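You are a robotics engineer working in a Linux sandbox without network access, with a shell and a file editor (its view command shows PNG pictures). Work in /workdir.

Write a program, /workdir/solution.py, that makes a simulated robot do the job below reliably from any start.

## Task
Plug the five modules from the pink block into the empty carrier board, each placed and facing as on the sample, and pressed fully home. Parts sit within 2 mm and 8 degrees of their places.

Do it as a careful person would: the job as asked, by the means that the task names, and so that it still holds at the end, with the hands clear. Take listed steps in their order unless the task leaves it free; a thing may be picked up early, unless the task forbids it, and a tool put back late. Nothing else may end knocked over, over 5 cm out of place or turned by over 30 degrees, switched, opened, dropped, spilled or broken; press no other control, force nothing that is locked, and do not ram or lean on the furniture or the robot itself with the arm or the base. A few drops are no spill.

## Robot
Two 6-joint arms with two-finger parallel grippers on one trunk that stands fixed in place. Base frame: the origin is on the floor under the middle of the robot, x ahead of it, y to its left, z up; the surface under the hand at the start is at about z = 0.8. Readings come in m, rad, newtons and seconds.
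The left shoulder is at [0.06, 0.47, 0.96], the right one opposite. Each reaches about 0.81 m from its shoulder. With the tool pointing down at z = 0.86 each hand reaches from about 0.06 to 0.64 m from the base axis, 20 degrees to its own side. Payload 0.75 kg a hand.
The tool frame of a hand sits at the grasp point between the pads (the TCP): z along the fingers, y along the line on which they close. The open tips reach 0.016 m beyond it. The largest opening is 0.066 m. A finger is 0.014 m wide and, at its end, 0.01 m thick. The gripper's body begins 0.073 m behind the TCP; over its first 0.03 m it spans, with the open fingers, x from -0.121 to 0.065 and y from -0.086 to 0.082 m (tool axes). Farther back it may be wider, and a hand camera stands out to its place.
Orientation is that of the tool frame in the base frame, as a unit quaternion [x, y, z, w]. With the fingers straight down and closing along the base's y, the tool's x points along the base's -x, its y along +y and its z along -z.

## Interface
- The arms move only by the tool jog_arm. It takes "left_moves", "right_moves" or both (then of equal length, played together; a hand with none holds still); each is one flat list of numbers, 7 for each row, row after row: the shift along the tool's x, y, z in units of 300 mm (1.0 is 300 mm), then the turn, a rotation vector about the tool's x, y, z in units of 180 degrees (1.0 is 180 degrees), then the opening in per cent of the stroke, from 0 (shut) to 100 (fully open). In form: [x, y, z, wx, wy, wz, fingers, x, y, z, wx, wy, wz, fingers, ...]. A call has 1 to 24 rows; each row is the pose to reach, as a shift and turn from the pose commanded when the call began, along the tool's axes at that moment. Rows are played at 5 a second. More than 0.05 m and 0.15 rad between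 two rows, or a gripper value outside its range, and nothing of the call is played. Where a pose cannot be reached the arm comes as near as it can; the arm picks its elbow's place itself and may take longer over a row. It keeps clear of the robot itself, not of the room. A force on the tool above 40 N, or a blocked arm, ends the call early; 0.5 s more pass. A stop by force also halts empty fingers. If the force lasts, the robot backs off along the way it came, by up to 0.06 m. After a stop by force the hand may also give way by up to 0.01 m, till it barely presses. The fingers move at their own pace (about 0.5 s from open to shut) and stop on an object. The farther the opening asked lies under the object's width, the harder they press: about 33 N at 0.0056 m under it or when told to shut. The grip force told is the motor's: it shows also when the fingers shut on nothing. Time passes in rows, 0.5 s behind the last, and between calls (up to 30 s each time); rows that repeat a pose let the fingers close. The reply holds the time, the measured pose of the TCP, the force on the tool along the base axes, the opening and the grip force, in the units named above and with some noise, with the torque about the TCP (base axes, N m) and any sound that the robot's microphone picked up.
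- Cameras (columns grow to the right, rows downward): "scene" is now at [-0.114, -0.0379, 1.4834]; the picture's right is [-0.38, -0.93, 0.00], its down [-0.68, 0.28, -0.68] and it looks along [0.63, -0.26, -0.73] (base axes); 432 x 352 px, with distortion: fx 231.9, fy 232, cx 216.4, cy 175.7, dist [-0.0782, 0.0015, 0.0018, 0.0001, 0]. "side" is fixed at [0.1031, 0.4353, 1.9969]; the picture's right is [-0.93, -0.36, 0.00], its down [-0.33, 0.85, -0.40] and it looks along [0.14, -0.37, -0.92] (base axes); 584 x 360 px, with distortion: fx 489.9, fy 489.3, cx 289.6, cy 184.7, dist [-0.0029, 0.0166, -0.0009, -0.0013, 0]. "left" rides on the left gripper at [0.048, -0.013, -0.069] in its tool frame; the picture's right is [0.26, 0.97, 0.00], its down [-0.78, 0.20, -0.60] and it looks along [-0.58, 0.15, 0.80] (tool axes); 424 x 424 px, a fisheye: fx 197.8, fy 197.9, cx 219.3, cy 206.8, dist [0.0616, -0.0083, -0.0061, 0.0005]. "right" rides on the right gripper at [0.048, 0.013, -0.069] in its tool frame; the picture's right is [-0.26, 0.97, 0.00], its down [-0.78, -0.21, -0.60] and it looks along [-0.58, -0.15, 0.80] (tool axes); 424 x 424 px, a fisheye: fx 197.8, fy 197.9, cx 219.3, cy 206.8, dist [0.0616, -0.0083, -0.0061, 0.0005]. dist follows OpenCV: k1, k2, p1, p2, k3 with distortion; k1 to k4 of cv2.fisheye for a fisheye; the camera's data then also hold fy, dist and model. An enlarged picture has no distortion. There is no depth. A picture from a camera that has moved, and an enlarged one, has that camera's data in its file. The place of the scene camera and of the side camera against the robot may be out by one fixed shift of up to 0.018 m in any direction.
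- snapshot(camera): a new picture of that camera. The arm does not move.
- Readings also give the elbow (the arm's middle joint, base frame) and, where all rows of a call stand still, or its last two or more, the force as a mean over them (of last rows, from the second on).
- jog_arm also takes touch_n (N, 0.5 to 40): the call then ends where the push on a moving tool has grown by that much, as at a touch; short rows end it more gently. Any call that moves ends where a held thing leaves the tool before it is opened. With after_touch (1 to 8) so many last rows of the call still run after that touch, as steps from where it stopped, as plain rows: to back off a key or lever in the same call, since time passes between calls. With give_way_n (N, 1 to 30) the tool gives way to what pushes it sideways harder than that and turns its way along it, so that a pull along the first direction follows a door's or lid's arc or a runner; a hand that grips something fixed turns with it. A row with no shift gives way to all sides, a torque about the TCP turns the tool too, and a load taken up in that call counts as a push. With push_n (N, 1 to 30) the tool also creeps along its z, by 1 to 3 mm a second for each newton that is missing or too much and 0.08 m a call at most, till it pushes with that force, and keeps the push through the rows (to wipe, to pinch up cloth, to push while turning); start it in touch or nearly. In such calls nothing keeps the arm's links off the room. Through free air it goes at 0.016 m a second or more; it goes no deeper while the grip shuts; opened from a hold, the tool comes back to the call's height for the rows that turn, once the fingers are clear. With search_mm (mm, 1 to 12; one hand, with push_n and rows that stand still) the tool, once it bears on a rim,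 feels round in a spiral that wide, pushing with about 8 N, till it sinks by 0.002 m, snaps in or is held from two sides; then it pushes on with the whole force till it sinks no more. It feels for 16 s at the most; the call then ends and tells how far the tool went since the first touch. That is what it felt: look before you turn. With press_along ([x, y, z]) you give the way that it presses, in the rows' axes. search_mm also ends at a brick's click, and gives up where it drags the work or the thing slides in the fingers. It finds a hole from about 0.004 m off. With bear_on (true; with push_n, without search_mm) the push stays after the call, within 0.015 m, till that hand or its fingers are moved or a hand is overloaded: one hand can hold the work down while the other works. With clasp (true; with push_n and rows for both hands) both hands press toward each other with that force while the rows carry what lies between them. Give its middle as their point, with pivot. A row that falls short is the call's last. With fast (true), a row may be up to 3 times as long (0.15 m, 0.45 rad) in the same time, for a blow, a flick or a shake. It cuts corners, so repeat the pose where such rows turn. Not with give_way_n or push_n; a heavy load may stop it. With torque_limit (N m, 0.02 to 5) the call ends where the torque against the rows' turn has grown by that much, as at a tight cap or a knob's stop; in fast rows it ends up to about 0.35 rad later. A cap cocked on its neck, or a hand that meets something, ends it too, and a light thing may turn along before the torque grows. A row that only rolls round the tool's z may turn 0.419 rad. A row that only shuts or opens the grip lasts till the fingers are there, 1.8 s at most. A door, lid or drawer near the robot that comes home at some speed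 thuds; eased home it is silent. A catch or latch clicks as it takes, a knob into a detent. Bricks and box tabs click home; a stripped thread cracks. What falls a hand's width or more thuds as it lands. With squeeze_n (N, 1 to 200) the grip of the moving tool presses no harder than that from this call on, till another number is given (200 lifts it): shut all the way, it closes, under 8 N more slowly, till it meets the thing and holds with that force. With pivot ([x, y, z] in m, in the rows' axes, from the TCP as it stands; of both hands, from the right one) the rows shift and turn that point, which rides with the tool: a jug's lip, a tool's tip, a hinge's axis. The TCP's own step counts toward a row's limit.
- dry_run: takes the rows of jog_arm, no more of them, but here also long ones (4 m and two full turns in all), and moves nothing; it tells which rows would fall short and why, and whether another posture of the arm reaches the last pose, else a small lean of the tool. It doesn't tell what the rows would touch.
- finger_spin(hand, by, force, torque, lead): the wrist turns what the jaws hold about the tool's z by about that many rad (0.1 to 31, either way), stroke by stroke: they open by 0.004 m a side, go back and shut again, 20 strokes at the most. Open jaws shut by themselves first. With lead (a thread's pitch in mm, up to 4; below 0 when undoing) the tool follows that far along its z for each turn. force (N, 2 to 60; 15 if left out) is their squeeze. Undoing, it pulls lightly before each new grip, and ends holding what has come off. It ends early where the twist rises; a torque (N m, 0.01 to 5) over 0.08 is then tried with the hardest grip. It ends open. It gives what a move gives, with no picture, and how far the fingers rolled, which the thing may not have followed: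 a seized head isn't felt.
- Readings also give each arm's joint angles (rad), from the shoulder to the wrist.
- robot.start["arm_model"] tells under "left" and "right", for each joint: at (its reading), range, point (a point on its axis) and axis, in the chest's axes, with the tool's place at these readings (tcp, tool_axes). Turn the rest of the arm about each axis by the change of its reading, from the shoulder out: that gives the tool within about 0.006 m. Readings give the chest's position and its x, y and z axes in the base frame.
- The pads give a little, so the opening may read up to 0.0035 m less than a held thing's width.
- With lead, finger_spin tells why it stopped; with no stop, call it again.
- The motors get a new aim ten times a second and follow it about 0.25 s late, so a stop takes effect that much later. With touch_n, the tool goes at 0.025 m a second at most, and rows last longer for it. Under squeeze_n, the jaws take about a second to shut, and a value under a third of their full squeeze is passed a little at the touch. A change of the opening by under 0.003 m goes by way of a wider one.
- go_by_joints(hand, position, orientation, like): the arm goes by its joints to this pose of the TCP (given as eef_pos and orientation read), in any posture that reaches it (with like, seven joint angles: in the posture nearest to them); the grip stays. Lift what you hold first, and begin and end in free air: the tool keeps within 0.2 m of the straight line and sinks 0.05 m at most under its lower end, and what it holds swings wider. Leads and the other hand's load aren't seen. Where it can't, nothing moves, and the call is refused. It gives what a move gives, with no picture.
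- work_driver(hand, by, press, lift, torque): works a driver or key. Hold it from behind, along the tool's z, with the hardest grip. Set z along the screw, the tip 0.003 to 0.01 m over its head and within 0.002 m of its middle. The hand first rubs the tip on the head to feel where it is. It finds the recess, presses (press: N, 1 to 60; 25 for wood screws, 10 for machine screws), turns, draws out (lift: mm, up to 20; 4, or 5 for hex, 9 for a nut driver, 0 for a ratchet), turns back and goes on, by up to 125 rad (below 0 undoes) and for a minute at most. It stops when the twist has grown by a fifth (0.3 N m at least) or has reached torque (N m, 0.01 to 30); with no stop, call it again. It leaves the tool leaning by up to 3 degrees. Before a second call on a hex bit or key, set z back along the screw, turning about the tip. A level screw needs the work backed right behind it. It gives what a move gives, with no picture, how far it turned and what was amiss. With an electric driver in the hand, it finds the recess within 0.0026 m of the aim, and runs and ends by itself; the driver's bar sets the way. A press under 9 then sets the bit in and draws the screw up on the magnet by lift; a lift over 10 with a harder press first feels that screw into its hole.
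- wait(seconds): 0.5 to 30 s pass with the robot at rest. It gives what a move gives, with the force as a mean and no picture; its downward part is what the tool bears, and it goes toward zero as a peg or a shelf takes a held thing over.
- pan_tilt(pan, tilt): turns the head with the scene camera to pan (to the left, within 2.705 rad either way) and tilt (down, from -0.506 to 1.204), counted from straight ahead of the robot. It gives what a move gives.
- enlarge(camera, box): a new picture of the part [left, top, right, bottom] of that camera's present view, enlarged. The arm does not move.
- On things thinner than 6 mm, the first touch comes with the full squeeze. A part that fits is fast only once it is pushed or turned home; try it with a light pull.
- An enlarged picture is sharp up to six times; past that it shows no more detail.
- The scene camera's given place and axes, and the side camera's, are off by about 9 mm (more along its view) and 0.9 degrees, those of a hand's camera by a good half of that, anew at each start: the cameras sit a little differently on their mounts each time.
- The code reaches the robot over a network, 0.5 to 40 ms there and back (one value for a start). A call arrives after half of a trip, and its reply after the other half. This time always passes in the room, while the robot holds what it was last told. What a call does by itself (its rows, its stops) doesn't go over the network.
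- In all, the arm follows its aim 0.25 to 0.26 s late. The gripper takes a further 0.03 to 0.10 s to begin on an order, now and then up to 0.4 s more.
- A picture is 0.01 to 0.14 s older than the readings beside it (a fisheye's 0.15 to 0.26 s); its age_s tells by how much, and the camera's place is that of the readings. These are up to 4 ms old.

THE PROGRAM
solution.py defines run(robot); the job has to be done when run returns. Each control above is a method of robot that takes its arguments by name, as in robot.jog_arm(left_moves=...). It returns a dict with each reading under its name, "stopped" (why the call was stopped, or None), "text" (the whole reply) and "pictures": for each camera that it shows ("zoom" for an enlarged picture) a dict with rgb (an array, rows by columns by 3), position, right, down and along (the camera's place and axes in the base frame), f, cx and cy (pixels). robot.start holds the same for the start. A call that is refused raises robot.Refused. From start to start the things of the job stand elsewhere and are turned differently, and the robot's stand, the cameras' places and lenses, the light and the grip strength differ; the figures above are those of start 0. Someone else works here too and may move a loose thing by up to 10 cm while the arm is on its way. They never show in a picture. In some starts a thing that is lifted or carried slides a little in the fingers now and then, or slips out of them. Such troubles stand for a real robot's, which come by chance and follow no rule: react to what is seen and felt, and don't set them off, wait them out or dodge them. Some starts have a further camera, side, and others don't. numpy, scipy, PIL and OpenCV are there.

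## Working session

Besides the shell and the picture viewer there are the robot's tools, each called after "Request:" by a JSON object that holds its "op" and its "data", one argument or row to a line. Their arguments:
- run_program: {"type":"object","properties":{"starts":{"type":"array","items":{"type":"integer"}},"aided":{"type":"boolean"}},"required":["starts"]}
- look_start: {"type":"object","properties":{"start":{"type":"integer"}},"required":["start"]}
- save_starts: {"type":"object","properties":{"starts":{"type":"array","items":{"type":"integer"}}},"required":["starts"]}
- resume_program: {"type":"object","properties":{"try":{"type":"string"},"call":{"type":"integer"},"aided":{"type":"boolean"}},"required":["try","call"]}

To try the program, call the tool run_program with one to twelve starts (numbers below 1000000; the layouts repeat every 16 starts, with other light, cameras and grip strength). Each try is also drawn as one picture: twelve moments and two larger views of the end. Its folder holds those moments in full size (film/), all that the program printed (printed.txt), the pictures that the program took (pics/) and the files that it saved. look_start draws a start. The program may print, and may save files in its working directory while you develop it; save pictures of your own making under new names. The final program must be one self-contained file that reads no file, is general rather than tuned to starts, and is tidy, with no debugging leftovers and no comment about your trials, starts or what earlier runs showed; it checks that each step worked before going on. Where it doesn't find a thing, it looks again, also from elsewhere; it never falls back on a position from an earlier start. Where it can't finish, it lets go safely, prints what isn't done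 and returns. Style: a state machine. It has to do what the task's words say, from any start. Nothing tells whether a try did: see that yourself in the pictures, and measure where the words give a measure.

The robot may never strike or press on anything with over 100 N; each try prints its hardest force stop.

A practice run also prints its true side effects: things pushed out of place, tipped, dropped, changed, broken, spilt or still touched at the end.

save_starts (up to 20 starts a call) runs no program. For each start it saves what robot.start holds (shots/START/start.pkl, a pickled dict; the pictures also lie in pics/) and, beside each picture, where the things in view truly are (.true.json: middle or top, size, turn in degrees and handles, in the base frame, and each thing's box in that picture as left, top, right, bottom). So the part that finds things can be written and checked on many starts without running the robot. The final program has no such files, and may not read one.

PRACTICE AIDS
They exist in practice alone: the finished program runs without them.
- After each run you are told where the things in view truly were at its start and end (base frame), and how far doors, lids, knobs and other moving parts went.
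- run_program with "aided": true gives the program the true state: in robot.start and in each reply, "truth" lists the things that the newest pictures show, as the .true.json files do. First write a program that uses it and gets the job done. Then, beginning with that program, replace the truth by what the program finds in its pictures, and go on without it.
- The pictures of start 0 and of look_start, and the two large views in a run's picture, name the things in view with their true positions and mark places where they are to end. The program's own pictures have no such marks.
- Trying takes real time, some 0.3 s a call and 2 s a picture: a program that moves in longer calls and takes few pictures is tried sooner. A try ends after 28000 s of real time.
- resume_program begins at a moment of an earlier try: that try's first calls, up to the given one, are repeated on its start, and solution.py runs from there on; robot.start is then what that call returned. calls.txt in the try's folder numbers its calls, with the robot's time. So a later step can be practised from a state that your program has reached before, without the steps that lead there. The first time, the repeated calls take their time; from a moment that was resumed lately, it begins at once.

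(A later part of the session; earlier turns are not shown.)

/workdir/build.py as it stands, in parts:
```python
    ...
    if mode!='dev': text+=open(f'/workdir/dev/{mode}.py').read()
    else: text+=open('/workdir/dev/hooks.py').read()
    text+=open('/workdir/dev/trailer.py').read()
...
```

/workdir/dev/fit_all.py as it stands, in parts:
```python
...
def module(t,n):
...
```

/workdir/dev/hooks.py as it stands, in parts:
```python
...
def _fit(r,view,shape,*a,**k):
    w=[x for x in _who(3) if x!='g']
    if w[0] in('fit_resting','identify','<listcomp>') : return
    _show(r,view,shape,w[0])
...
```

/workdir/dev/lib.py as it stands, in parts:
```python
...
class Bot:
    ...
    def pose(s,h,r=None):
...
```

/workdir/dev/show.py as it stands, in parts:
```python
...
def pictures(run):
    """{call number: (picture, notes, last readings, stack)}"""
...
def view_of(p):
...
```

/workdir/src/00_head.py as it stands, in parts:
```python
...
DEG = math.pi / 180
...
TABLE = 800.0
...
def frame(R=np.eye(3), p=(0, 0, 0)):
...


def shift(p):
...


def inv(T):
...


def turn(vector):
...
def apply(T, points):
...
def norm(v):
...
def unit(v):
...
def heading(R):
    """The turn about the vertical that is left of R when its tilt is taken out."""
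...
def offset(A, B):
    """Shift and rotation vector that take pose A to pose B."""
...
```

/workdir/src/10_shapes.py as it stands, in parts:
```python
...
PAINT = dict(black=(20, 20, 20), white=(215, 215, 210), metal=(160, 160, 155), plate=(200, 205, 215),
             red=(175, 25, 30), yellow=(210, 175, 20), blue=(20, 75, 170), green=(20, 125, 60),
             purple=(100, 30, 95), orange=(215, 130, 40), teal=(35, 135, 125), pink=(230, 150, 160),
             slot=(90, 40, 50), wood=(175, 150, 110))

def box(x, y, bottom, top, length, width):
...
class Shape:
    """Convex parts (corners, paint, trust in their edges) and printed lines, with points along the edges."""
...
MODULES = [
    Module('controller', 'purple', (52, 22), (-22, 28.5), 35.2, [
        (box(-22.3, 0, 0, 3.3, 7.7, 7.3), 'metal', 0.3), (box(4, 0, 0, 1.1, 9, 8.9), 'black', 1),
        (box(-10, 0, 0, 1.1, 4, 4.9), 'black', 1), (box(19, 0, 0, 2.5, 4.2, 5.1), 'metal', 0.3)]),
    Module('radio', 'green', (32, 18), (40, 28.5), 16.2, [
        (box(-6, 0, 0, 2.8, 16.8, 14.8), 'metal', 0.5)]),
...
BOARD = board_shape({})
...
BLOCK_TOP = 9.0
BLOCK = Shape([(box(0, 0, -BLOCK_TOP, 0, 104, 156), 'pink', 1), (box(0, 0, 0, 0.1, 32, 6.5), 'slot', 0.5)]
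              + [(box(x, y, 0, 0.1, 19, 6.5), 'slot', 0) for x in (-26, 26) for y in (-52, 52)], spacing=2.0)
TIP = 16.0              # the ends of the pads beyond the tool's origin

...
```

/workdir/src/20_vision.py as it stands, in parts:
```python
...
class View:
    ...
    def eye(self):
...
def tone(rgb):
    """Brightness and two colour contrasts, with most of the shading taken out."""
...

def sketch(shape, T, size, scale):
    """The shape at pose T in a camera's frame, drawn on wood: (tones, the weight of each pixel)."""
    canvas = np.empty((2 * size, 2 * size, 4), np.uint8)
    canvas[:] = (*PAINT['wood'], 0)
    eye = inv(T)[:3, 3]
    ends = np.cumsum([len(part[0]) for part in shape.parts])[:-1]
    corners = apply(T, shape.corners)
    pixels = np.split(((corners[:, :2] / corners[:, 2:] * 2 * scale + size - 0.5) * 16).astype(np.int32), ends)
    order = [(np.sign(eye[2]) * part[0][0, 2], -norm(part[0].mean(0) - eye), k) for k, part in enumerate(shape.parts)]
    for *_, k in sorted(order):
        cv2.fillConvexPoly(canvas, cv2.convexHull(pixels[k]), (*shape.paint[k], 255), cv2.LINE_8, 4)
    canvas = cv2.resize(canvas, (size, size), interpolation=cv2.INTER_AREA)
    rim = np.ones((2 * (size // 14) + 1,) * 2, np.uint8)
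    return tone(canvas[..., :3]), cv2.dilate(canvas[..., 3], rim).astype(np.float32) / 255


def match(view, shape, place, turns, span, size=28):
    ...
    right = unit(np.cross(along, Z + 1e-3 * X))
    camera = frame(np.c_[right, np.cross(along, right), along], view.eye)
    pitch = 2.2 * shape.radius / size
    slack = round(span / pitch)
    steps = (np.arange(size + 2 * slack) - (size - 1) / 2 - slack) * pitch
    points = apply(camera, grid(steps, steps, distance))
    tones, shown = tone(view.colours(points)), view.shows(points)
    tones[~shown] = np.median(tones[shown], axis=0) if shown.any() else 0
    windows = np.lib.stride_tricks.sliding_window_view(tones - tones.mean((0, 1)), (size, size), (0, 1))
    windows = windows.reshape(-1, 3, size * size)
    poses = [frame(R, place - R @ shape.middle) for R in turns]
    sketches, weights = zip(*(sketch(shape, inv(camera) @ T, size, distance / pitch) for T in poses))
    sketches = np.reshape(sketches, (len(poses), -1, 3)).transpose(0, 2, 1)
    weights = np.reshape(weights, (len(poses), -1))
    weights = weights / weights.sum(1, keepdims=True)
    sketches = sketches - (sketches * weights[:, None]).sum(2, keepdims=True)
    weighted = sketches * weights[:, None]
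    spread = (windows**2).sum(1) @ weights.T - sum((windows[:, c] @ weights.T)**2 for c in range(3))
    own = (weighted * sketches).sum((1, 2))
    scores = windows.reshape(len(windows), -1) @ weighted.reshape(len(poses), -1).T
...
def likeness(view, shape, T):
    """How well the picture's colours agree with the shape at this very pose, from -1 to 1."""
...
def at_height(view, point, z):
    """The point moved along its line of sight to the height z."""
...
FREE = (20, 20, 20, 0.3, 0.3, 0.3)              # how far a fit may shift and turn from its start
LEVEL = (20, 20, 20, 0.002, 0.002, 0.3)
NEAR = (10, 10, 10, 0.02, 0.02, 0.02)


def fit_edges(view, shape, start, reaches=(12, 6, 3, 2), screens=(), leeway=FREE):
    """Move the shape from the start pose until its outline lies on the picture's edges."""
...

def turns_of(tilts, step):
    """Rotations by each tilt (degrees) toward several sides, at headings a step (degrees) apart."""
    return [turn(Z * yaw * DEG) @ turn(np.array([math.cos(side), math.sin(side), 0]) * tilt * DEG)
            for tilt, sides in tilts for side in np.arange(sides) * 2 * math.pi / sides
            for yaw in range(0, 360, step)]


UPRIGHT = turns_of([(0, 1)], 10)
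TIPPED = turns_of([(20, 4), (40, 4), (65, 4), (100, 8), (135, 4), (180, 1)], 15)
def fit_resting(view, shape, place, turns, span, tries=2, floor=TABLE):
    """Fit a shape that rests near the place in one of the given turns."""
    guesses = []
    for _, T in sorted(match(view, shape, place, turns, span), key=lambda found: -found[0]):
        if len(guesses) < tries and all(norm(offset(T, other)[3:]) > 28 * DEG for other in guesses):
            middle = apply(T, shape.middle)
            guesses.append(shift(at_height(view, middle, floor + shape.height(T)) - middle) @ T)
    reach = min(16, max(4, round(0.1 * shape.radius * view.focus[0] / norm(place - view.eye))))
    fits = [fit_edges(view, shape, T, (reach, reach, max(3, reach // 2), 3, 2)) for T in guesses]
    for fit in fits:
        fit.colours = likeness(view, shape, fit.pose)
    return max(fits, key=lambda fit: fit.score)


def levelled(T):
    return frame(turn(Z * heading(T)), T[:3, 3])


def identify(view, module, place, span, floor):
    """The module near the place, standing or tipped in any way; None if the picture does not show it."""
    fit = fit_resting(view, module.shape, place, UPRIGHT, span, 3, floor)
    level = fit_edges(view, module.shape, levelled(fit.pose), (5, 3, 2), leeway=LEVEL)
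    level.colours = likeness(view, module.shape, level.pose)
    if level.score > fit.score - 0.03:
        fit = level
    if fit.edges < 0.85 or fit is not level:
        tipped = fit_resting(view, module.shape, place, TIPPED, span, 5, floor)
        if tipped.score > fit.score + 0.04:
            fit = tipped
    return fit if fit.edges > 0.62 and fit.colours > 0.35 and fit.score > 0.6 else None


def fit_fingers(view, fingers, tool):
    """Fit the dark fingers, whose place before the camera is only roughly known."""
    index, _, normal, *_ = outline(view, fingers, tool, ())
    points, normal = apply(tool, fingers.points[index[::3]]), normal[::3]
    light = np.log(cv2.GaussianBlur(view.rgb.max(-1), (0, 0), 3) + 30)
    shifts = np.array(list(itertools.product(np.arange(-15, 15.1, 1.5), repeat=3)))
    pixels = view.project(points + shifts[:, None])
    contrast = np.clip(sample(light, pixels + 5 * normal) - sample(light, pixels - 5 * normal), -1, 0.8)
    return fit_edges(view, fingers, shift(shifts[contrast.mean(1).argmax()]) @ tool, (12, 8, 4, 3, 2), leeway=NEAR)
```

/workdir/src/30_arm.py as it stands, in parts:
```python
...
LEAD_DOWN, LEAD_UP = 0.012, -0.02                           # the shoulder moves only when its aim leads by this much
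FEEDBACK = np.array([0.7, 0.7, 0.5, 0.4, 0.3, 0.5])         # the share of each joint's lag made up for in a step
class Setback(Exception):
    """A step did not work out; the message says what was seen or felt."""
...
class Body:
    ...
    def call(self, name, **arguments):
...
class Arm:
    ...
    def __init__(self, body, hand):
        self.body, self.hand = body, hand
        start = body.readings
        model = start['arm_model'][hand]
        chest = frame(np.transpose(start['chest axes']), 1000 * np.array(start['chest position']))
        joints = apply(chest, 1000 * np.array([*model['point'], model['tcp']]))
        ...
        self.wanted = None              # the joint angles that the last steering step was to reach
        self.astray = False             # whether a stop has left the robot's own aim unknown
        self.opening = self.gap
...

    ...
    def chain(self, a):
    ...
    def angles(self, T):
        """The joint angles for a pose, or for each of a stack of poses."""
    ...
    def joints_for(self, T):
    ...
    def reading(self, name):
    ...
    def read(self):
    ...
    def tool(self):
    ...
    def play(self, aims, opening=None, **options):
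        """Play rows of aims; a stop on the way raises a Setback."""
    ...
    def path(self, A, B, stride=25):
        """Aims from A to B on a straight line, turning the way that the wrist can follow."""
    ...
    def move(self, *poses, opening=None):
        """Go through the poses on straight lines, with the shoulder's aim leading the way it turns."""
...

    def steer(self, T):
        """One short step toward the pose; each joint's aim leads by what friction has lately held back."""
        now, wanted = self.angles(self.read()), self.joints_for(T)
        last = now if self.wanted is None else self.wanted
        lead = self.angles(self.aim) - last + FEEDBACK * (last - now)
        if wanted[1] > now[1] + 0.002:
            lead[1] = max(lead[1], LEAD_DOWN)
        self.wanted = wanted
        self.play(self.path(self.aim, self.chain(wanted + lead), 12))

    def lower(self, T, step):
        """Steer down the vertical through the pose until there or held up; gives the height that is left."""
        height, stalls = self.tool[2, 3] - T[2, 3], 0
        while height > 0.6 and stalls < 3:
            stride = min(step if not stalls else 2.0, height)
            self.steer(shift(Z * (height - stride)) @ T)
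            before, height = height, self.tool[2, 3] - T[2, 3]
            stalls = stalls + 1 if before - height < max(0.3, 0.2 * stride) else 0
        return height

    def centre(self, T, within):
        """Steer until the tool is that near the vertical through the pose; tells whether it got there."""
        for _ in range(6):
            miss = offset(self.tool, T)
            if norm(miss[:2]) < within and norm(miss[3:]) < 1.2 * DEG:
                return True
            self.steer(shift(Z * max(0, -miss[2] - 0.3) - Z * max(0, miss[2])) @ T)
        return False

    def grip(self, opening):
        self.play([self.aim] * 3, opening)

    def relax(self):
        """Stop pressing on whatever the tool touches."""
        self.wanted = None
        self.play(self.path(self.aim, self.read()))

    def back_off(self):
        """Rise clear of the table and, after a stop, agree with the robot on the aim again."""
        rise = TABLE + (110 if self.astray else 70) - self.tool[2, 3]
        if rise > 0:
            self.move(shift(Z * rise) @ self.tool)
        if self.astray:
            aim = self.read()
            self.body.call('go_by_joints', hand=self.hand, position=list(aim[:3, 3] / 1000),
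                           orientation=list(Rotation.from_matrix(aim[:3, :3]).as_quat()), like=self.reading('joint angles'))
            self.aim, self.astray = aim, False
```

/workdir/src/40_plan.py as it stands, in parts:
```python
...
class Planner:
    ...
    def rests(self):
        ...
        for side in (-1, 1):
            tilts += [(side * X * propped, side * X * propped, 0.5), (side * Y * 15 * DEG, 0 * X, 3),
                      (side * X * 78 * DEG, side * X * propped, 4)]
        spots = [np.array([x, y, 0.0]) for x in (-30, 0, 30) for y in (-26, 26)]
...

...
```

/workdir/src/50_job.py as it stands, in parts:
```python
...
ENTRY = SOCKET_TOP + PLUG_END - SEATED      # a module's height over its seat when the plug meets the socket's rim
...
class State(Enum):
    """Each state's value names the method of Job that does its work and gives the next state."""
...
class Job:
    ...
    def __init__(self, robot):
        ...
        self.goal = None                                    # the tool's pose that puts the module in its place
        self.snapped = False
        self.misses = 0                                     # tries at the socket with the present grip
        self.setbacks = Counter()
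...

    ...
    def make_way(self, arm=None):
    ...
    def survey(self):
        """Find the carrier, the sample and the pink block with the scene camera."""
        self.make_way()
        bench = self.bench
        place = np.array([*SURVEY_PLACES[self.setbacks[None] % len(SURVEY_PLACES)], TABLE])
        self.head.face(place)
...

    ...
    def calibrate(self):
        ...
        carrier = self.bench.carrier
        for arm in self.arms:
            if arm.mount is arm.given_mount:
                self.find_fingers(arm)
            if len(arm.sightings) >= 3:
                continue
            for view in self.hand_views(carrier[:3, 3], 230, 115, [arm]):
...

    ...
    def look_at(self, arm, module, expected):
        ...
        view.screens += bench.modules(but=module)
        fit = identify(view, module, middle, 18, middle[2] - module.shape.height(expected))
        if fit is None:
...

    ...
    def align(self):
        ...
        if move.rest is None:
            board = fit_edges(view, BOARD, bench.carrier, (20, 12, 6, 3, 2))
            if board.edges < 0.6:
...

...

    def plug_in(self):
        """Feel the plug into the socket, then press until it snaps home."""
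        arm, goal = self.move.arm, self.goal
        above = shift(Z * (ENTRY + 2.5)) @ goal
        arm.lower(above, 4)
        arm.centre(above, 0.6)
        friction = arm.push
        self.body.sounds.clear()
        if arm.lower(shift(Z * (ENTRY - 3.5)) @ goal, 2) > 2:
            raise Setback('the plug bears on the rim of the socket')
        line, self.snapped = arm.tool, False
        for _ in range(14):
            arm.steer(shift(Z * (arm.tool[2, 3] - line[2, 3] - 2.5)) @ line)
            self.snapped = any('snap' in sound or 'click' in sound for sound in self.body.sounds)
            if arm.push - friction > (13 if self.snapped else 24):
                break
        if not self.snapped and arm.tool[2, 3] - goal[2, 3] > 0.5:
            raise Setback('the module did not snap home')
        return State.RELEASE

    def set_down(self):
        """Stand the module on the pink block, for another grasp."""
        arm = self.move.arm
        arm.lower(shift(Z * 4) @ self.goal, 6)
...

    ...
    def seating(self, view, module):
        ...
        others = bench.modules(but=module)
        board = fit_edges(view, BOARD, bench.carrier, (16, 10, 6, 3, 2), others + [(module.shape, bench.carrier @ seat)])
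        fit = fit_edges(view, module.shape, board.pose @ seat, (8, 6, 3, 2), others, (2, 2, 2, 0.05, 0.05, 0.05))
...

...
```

```bash
cd /workdir && cat > ed.py <<'E'
def sub(p,a,b,n=1):
    p='/workdir/'+p;s=open(p).read();assert s.count(a)>=1,('missing',a);assert n==0 or s.count(a)==n,('count',s.count(a),a);open(p,'w').write(s.replace(a,b))
def between(p,a,b,new):
    p='/workdir/'+p;s=open(p).read();i=s.index(a);j=s.index(b,i+1) if b else len(s);open(p,'w').write(s[:i]+new+s[j:])
E
python3 - <<'E'
from ed import *
A='src/30_arm.py';J='src/50_job.py';V='src/20_vision.py';S='src/10_shapes.py';P='src/40_plan.py'
between(S,"BLOCK = Shape(","TIP = 16.0","""BLOCK = Shape([(box(0, 0, -BLOCK_TOP, -0.2, 103.9, 155.9), 'shade', 0), (box(0, 0, -0.2, 0, 104, 156), 'pink', 1),
               (box(0, 0, 0, 0.1, 32, 6.5), 'shade', 1)]
              + [(box(x, y, 0, 0.1, 19, 6.5), 'shade', 0.3) for x in (-26, 26) for y in (-52, 52)], spacing=2.0)
""")
sub(S,"slot=(90, 40, 50)","shade=(100, 45, 55)")
sub(V,'''def sketch(shape, T, size, scale):
    """The shape at pose T in a camera's frame, drawn on wood: (tones, the weight of each pixel)."""''','''def sketch(shape, T, size, scale, ground):
    """The shape at pose T in a camera's frame, drawn on a ground: (tones, the weight of each pixel)."""''')
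sub(V,"(*PAINT['wood'], 0)","(*PAINT[ground], 0)")
sub(V,"""    windows = np.lib""","""    border = np.median(np.vstack([tones[0], tones[-1], tones[:, 0], tones[:, -1]]), axis=0)
    grounds = ('wood', 'pink', 'white') if shape.radius < 50 else ('wood',)
    ground = min(grounds, key=lambda paint: norm((tone(PAINT[paint]) - border)[1:]))
    windows = np.lib""")
sub(V,"size, distance / pitch) for","size, distance / pitch, ground) for")
sub(A,"self.astray = False             # whether a stop has left the robot's own aim unknown","self.astray = True              # whether the robot's own aim is unknown, as at first and after a stop\n        self.friction = 0.0             # the push that is read while the tool sinks freely")
between(A,"    def steer(","    def grip(",'''    def steer(self, T):
        """One short step toward the pose; each joint's aim leads by what friction has lately held back.

        The shoulder is slow to turn back, so the tool rather leans a little about its tip."""
        now, wanted = self.angles(self.read()), self.joints_for(T)
        if wanted[1] < now[1]:
            tip = shift(apply(T, Z * TIP))
            axis = unit(np.cross(Z, T[:3, 3] - self.shoulder))
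            for_lean = lambda a: self.joints_for(tip @ frame(turn(axis * a)) @ inv(tip) @ T)
            lean = 0.01 * (now[1] - wanted[1]) / (for_lean(0.01)[1] - wanted[1])
            if abs(lean) < 1.2 * DEG:
                wanted = for_lean(lean)
        last = now if self.wanted is None else self.wanted
        lead = self.angles(self.aim) - last + FEEDBACK * (last - now)
        if wanted[1] > now[1] + 0.002:
            lead[1] = max(lead[1], LEAD_DOWN)
        if wanted[1] < now[1] - 0.003:
            lead[1] = min(lead[1], LEAD_UP)
        self.wanted = wanted
        self.play(self.path(self.aim, self.chain(wanted + lead), 12))

    def height_over(self, T):
        return self.tool[2, 3] - T[2, 3]

    def lower(self, T, step):
        """Steer down the vertical through the pose until there or held up; gives the height that is left."""
        height, stalls = self.height_over(T), 0
        miss = offset(self.tool, T)
        if norm(miss[:2]) > 5 or norm(miss[3:]) > 2 * DEG:
            self.move(shift(Z * (height + 8)) @ T, shift(Z * height) @ T)
            height = self.height_over(T)
        while height > 0.6 and stalls < (2 if self.push > self.friction + 3.5 else 4):
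            stride = min(2.0 if stalls else step, height)
            self.steer(shift(Z * (height - stride)) @ T)
            sunk, height = height - self.height_over(T), self.height_over(T)
            stalls = stalls + 1 if sunk < max(0.3, 0.2 * stride) else 0
            if sunk > 2.5 and sunk > 0.8 * stride:
                self.friction = self.push
        return height

    def centre(self, T, within):
        """Steer until the tool is that near the vertical through the pose, or as near as it comes."""
        for _ in range(6):
            miss = offset(self.tool, T)
            if norm(miss[:2]) < within and norm(miss[3:]) < 1.6 * DEG:
                return
            self.steer(shift(-Z * miss[2]) @ T)

''')
between(A,"    def back_off(",None,'''    def back_off(self):
        """Rise clear of the table and, where need be, agree with the robot on the aim."""
        rise = TABLE + (110 if self.astray else 70) - self.tool[2, 3]
        if rise > 0:
            self.move(shift(Z * rise) @ self.tool)
        if self.astray:
            aim = self.read()
            self.body.call('go_by_joints', hand=self.hand, position=(aim[:3, 3] / 1000).tolist(),
                           orientation=Rotation.from_matrix(aim[:3, :3]).as_quat().tolist(),
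                           like=list(self.reading('joint angles')))
            self.aim, self.astray = aim, False
''')
sub(J,"""        self.make_way()
        bench = self.bench
        place = np""","""        for arm in self.arms:
            arm.back_off()
        self.make_way()
        bench = self.bench
        place = np""")
between(J,"    def plug_in(","    def set_down(",'''    def plug_in(self):
        """Steer the plug into the socket, let the socket guide it, and press until it snaps home."""
        arm, goal = self.move.arm, self.goal
        above = shift(Z * (ENTRY + 2.5)) @ goal
        arm.lower(above, 4)
        arm.centre(above, 0.7)
        self.body.sounds.clear()
        line = goal
        for _ in range(24):
            arm.steer(shift(Z * (arm.height_over(line) - 2.2)) @ line)
            snapped = any('snap' in sound or 'click' in sound for sound in self.body.sounds)
            entered = snapped or arm.height_over(goal) < ENTRY - 2.5
            if entered and line is goal:
                line = frame(goal[:3, :3], arm.tool[:3, 3])
            if arm.push - arm.friction > (24 if entered and not snapped else 12):
                break
        if not entered:
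            raise Setback('the plug bears on the rim of the socket')
        if not snapped and arm.height_over(goal) > 0.5:
            raise Setback('the module did not snap home')
        return State.RELEASE

''')
sub(J,"        self.snapped = False\n","")
sub(P,"(side * Y * 15 * DEG, 0 * X, 3)","(side * Y * 15 * DEG, 0 * X, 6)")
sub(P,"(side * X * propped, side * X * propped, 0.5)","(side * X * propped, side * X * propped, 2)")
sub(P,"side * X * propped, 4)]","side * X * propped, 7)]")
sub(J,"board = fit_edges(view, BOARD, bench.carrier, (20, 12, 6, 3, 2))","board = fit_edges(view, BOARD, bench.carrier, (16, 10, 6, 3, 2), leeway=FIXED)")
sub(J,"others + [(module.shape, bench.carrier @ seat)])","others + [(module.shape, bench.carrier @ seat)], FIXED)")
sub(V,"NEAR = (10, 10, 10, 0.02, 0.02, 0.02)\n","NEAR = (10, 10, 10, 0.02, 0.02, 0.02)\nFIXED = (1.5, 1.5, 0.5, 0.003, 0.003, 0.01)\n")
between(V,"def identify(","def fit_fingers(",'''def identify(view, module, place, span, floor, expected=None):
    """The module near the place, standing or tipped in any way; None if the picture does not show it."""
    shape = module.shape
    fit = fit_resting(view, shape, place, UPRIGHT, span, 3, floor)
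    if expected is not None:
        fit = max(fit, fit_whole(view, shape, expected, (16, 10, 6, 3, 2)), key=lambda fit: fit.score)
    level = fit_whole(view, shape, levelled(fit.pose), (5, 3, 2), LEVEL)
    if level.score > fit.score - 0.03:
        fit = level
    if fit.edges < 0.85 or fit is not level:
        tipped = fit_resting(view, shape, place, TIPPED, span, 5, floor)
        if tipped.score > fit.score + 0.04:
            fit = tipped
    return fit if fit.edges > 0.62 and fit.colours > 0.3 and fit.score > 0.58 else None


''')
between(V,"    fits = [fit_edges(view, shape, T, (reach","def levelled",'''    fits = [fit_whole(view, shape, T, (reach, reach, max(3, reach // 2), 3, 2)) for T in guesses]
    return max(fits, key=lambda fit: fit.score)


''')
sub(V,"def turns_of(",'''def fit_whole(view, shape, start, reaches, leeway=FREE):
    """Fit the edges, then judge the colours too."""
    fit = fit_edges(view, shape, start, reaches, leeway=leeway)
    fit.colours = likeness(view, shape, fit.pose)
    return fit


def turns_of(''')
sub(J,"middle[2] - module.shape.height(expected))","middle[2] - module.shape.height(expected), expected)")
sub('dev/hooks.py',"in('fit_resting','identify','<listcomp>')","in('fit_whole',)")
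E
python3 build.py dev; cat > dev/reid.py <<'E'
from show import *
for run in sys.argv[1:]:
    P=pictures(run);ims=[];block=None
    for n,p in P.items():
        v=view_of(p)
        for kind,k in p[1]:
            if kind=='nofit' and p[4]!='scene' or kind=='fit' and k['who']=='identify':
                m=[m for m in MODULES if m.colour==k['name']][0];place=k['place'] if kind=='nofit' else apply(k['pose'],m.shape.middle)
                t=time.time();f=identify(v,m,place,18,place[2]-m.shape.height(np.eye(4)))
                print(n,p[4],m.colour,'was %.2f %.2f'%(k.get('edges',0),k.get('colours',0)),f and 'now %.2f %.2f'%(f.edges,f.colours),f and ' flip %.2f'%likeness(v,m.shape,f.pose@frame(turn(Z*np.pi))),'%.1fs'%(time.time()-t))
            if kind=='fit' and k['name']=='block':
                if block is None:
                    f=fit_resting(v,BLOCK,apply(k['pose'],BLOCK.middle),UPRIGHT,30,2);block=frame(turn(Z*heading(f.pose)),at_height(v,f.pose[:3,3],809))
                else: f=fit_edges(v,BLOCK,block,(24,12,6,3,2),[],(5,5,0.1,0.001,0.001,0.02));block=f.pose if f.edges>.6 else block
                print('   block',n,'%.2f %.2f'%(f.edges,f.colours),f.pose[:3,3],heading(f.pose)/DEG)
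E
cd dev; python3 reid.py 011_start0
```

```text
   block 9 0.76 0.55 [363.47 -74.88 795.19] 89.96781921974326
44 scene green was 0.92 0.64 now 0.92 0.64  flip 0.08 1.1s
44 scene blue was 0.94 0.85 now 0.94 0.85  flip 0.40 0.3s
44 scene yellow was 0.90 0.79 now 0.90 0.79  flip 0.12 0.3s
44 scene red was 0.95 0.67 now 0.95 0.67  flip 0.50 0.3s
52 right purple was 0.96 0.78 now 0.96 0.78  flip 0.59 0.3s
54 right yellow was 0.95 0.89 now 0.95 0.89  flip 0.15 0.4s
   block 54 1.00 0.00 [354.11 -76.54 809.  ] 90.13475409839013
   block 65 0.83 0.00 [355.5  -77.16 809.02] 90.10678060760317
75 right yellow was 0.90 0.79 now 0.90 0.81  flip 0.13 0.4s
   block 75 0.86 0.00 [356.2  -76.45 809.04] 90.08358715026107
77 right yellow was 0.95 0.83 now 0.95 0.85  flip 0.17 0.4s
   block 77 0.83 0.00 [355.7  -77.41 809.05] 90.08644783224214
104 right green was 0.85 0.55 now 0.84 0.55  flip 0.13 0.9s
   block 104 0.58 0.00 [355.28 -76.98 809.05] 90.16131498310935
116 scene green was 0.91 0.64 now 0.90 0.64  flip 0.06 0.6s
119 left blue was 0.98 0.93 now 0.98 0.93  flip 0.44 0.2s
   block 119 0.71 0.00 [354.9  -76.43 809.05] 90.02904294153495
150 left green was 0.98 0.61 now 0.98 0.61  flip 0.33 0.2s
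   block 150 0.75 0.00 [351.69 -73.8  809.05] 89.85222914837433
178 right purple was 0.98 0.92 now 0.98 0.92  flip 0.71 0.2s
   block 178 0.00 0.00 [351.69 -73.8  809.05] 89.85222914837433
   block 186 0.58 0.00 [352.01 -77.81 809.02] 90.26451082904022
196 right purple was 0.86 0.58 now 0.86 0.63  flip 0.46 0.2s
   block 196 0.65 0.00 [353.07 -77.66 809.07] 90.4443912214277
200 left purple was 0.00 0.00 None None 0.8s
205 scene purple was 0.98 0.55 now 0.98 0.55  flip 0.37 0.2s
208 left purple was 0.86 0.41 now 0.85 0.44  flip 0.24 0.2s
   block 208 0.55 0.00 [350.14 -77.97 809.08] 90.2841646036288
243 right red was 0.71 0.75 now 0.71 0.75  flip 0.62 0.8s
   block 243 1.00 0.00 [355.06 -80.46 809.07] 90.87759518325375
   block 253 0.53 0.00 [356.73 -80.49 809.07] 90.66517394958782
263 right red was 0.72 0.68 now 0.72 0.70  flip 0.53 1.1s
   block 263 0.63 0.00 [357.39 -79.45 809.08] 90.7428443204498
266 left red was 0.88 0.80 now 0.88 0.82  flip 0.60 0.4s
   block 266 0.58 0.00 [355.36 -81.14 809.08] 90.59678179690061
```

```bash
cd /workdir; ls; ls runs; wc -l src/*.py dev/hooks.py; cat src/00_head.py src/10_shapes.py
```

```text
build.py
dev
ed.py
pics
runs
shots
solution.py
src
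start0
tile.py
v
002_start0
003_start0
004_start0
005_start0
006_start0
007_start0
007_start1
008_start0
009_start0
010_start3
011_start0
   87 src/00_head.py
  133 src/10_shapes.py
  299 src/20_vision.py
  307 src/30_arm.py
  166 src/40_plan.py
  459 src/50_job.py
   47 dev/hooks.py
 1498 total
"""Plug five modules into the carrier board, each placed and facing as on the sample.

Lengths are in mm, angles in rad, poses are 4 x 4 matrices.  The world frame is the robot's
base frame as the scene camera sees it; each arm is calibrated against the carrier board.
"""
import itertools
import math
from collections import Counter
from dataclasses import dataclass
from enum import Enum
from functools import cached_property

import cv2
import numpy as np
from scipy.optimize import least_squares
from scipy.spatial import ConvexHull
from scipy.spatial.transform import Rotation

DEG = math.pi / 180
X, Y, Z = np.eye(3)
TABLE = 800.0


# ---------------------------------------------------------------- poses

def frame(R=np.eye(3), p=(0, 0, 0)):
    T = np.eye(4)
    T[:3, :3], T[:3, 3] = R, p
    return T


def shift(p):
    return frame(p=p)


def inv(T):
    return frame(T[:3, :3].T, -T[:3, :3].T @ T[:3, 3])


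def turn(vector):
    return cv2.Rodrigues(np.asarray(vector, float))[0]


def turn_of(R):
    return Rotation.from_matrix(R).as_rotvec()


def apply(T, points):
    return np.asarray(points, float) @ T[:3, :3].T + T[:3, 3]


def norm(v):
    return np.linalg.norm(v, axis=-1)


def unit(v):
    return v / (norm(v)[..., None] + 1e-12)


def angle(a, b):
    return math.atan2(norm(np.cross(a, b)), np.dot(a, b))


def swing(a, b):
    """The smallest rotation that takes direction a to direction b."""
    return turn(unit(np.cross(a, b)) * angle(a, b))


def heading(R):
    """The turn about the vertical that is left of R when its tilt is taken out."""
    level = swing(R[:3, 2], Z) @ R[:3, :3]
    return math.atan2(level[1, 0], level[0, 0])


def offset(A, B):
    """Shift and rotation vector that take pose A to pose B."""
    return np.r_[B[:3, 3] - A[:3, 3], turn_of(B[:3, :3] @ A[:3, :3].T)]


def moved(T, step):
    return frame(turn(step[3:]) @ T[:3, :3], T[:3, 3] + step[:3])


def grid(xs, ys, z):
    x, y = np.meshgrid(xs, ys)
    return np.stack([x, y, np.full(x.shape, z)], -1).astype(float)


# ---------------------------------------------------------------- what the things look like

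PAINT = dict(black=(20, 20, 20), white=(215, 215, 210), metal=(160, 160, 155), plate=(200, 205, 215),
             red=(175, 25, 30), yellow=(210, 175, 20), blue=(20, 75, 170), green=(20, 125, 60),
             purple=(100, 30, 95), orange=(215, 130, 40), teal=(35, 135, 125), pink=(230, 150, 160),
             shade=(100, 45, 55), wood=(175, 150, 110))


def box(x, y, bottom, top, length, width):
    return np.array([(x + i * length / 2, y + j * width / 2, z)
                     for i in (-1, 1) for j in (-1, 1) for z in (bottom, top)])


def drum(x, y, bottom, top, radius, top_radius=None, sides=16):
    a = np.arange(sides) * 2 * math.pi / sides
    return np.vstack([np.c_[x + r * np.cos(a), y + r * np.sin(a), np.full(sides, z)]
                      for z, r in ((bottom, radius), (top, top_radius or radius))])


class Shape:
    """Convex parts (corners, paint, trust in their edges) and printed lines, with points along the edges."""

    def __init__(self, parts, lines=(), spacing=1.5):
        self.parts = parts
        self.corners = np.vstack([part[0] for part in parts])
        self.middle = (self.corners.min(0) + self.corners.max(0)) / 2
        self.radius = norm(self.corners - self.middle).max()
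        self.paint = np.array([PAINT[part[1]] for part in parts], float)
        planes, edges = [], [(a, b, -1, 1, Z, -Z) for a, b in lines]
        for k, (corners, _, trust) in enumerate(parts):
            hull = ConvexHull(corners)
            planes.append(np.unique(hull.equations.round(6), axis=0))
            for face, (triangle, neighbours) in enumerate(zip(hull.simplices, hull.neighbors)):
                for opposite, other in enumerate(neighbours):
                    n1, n2 = hull.equations[face, :3], hull.equations[other, :3]
                    if trust and other > face and n1 @ n2 < 0.9999:
                        edges.append((*corners[np.delete(triangle, opposite)], k, trust, n1, n2))
        self.first_plane = np.cumsum([0] + [len(p) for p in planes[:-1]])
        self.planes = np.vstack(planes)
        rows = [(a + (b - a) * (i + 0.5) / n, unit(b - a), *rest) for a, b, *rest in edges
                for n in [max(1, int(norm(b - a) / spacing))] for i in range(n)]
        self.points, self.along, self.owner, self.trust, self.face1, self.face2 = map(np.array, zip(*rows))

    def cast(self, eye, points):
        """For rays from the eye: how far before each point they meet a part, and which part (-1: none)."""
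        slope = self.planes[:, :3] @ unit(points - eye).T
        slope[np.abs(slope) < 1e-9] = 1e-9
        way = -(self.planes[:, :3] @ eye + self.planes[:, 3])[:, None] / slope
        enter = np.maximum.reduceat(np.where(slope < 0, way, -np.inf), self.first_plane)
        leave = np.minimum.reduceat(np.where(slope > 0, way, np.inf), self.first_plane)
        enter = np.where((enter < leave - 0.05) & (leave > 0), enter, np.inf)
        first = enter.min(0)
        return norm(points - eye) - first, np.where(np.isfinite(first), enter.argmin(0), -1)

    def height(self, R):
        """How high the middle lies when the shape rests on a level surface, turned by R."""
        return -((self.corners - self.middle) @ R[2, :3]).min()


BOARD_TOP = 12.0        # the carrier's face over the table
SOCKET_TOP = 9.0        # a socket's rim over the carrier's face
SEATED = 13.2           # a seated module's face over the carrier's face
PCB = 1.6               # thickness of a module's board
PLUG_END = 12.0         # a plug's end under the module's face
PLUG_WIDTH = 5.8


class Module:
    """A module in its own frame: the origin is the middle of its face, the plug lies along x."""

    def __init__(self, name, colour, size, socket, socket_length, fittings):
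        self.name, self.colour, self.size = name, colour, np.array(size)
        self.socket, self.socket_length = socket, socket_length
        self.board = (box(0, 0, -PCB, 0, *(self.size - 0.1)), colour, 1)
        plug = (box(0, 0, -PLUG_END, -PCB, socket_length - 4.4, PLUG_WIDTH), 'black', 0.3)
        self.shape = Shape([plug, self.board] + fittings, spacing=1.0)

    def seat(self, facing=0.0):
        return frame(turn(Z * facing), (*self.socket, SEATED))


def key(x, y, colour):
    return [(box(x, y, 0, 3.4, 6.3, 6.3), 'black', 1), (drum(x, y, 3.9, 7.0, 3.9), colour, 1)]


MODULES = [
    Module('controller', 'purple', (52, 22), (-22, 28.5), 35.2, [
        (box(-22.3, 0, 0, 3.3, 7.7, 7.3), 'metal', 0.3), (box(4, 0, 0, 1.1, 9, 8.9), 'black', 1),
        (box(-10, 0, 0, 1.1, 4, 4.9), 'black', 1), (box(19, 0, 0, 2.5, 4.2, 5.1), 'metal', 0.3)]),
    Module('radio', 'green', (32, 18), (40, 28.5), 16.2, [
        (box(-6, 0, 0, 2.8, 16.8, 14.8), 'metal', 0.5)]),
    Module('screen', 'blue', (32, 30), (0, -19.5), 24.2, [
        (box(0, 3.5, 0, 2.5, 28.8, 18.8), 'black', 1), (box(0, -10, 0, 0.2, 13.9, 8), 'orange', 1)]),
    Module('keypad', 'yellow', (30, 30), (45, -19.5), 28.2,
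           key(0, 9, 'white') + key(9, 0, 'blue') + key(0, -9, 'black') + key(-9, 0, 'red')),
    Module('thumbstick', 'red', (28, 30), (-45, -19.5), 20.2, [
        (box(0, 1, 0, 9.7, 15.7, 15.7), 'metal', 0.1), (box(0, -10.1, 0, 7.5, 9.8, 4.3), 'teal', 1),
        (drum(0, 1, 10, 15, 9, 5.3), 'black', 0.3), (drum(0, 1, 15, 23, 2.5, sides=8), 'black', 0),
        (drum(0, 1, 23, 25.5, 9), 'black', 0.5)]),
]


def board_shape(mounted):
    """A board in its own frame (origin in the middle of its face), with modules at the given poses."""
    parts = [(box(0, 0.6, -11.4, -7.8, 137.15, 122.6), 'plate', 0.3), (box(0, 0.5, -PCB, 0, 128, 87), 'white', 0)]
    lines = []
    for module in MODULES:
        parts.append((box(*module.socket, 0, SOCKET_TOP, module.socket_length, 10.2), 'black', 1))
        corners = box(*module.socket, 0.02, 0.02, *(module.size - 0.17))[[0, 2, 6, 4]]
        lines += zip(corners, np.roll(corners, 1, 0))
    for module, pose in mounted.items():
        parts += [(apply(pose, corners), paint, trust) for corners, paint, trust in module.shape.parts[1:]]
    return Shape(parts, lines, spacing=2.0)


BOARD = board_shape({})
SAMPLE = board_shape({module: module.seat() for module in MODULES})
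SAMPLE_SPACE = Shape([(box(0, 2, -BOARD_TOP, 40, 140, 130), 'white', 1)], spacing=20)
BLOCK_TOP = 9.0
BLOCK = Shape([(box(0, 0, -BLOCK_TOP, -0.2, 103.9, 155.9), 'shade', 0), (box(0, 0, -0.2, 0, 104, 156), 'pink', 1),
               (box(0, 0, 0, 0.1, 32, 6.5), 'shade', 1)]
              + [(box(x, y, 0, 0.1, 19, 6.5), 'shade', 0.3) for x in (-26, 26) for y in (-52, 52)], spacing=2.0)
TIP = 16.0              # the ends of the pads beyond the tool's origin


def finger_shape(gap, length=44.0):
    """Both fingers as they look, in the tool frame, from their tips back over the given length."""
    tip = np.array([(x, gap / 2 + y, 14.6) for x in (-1.3, 8.7) for y in (-0.25, 1.55)])
    root = np.array([(x, gap / 2 + y, -29.4) for x in (-17.1, 17.6) for y in (4.25, 20.7)])
    finger = np.vstack([tip, tip + (root - tip) * length / 44])
    return Shape([(finger * (1, side, 1), 'black', 1) for side in (-1, 1)], spacing=1.0)
```

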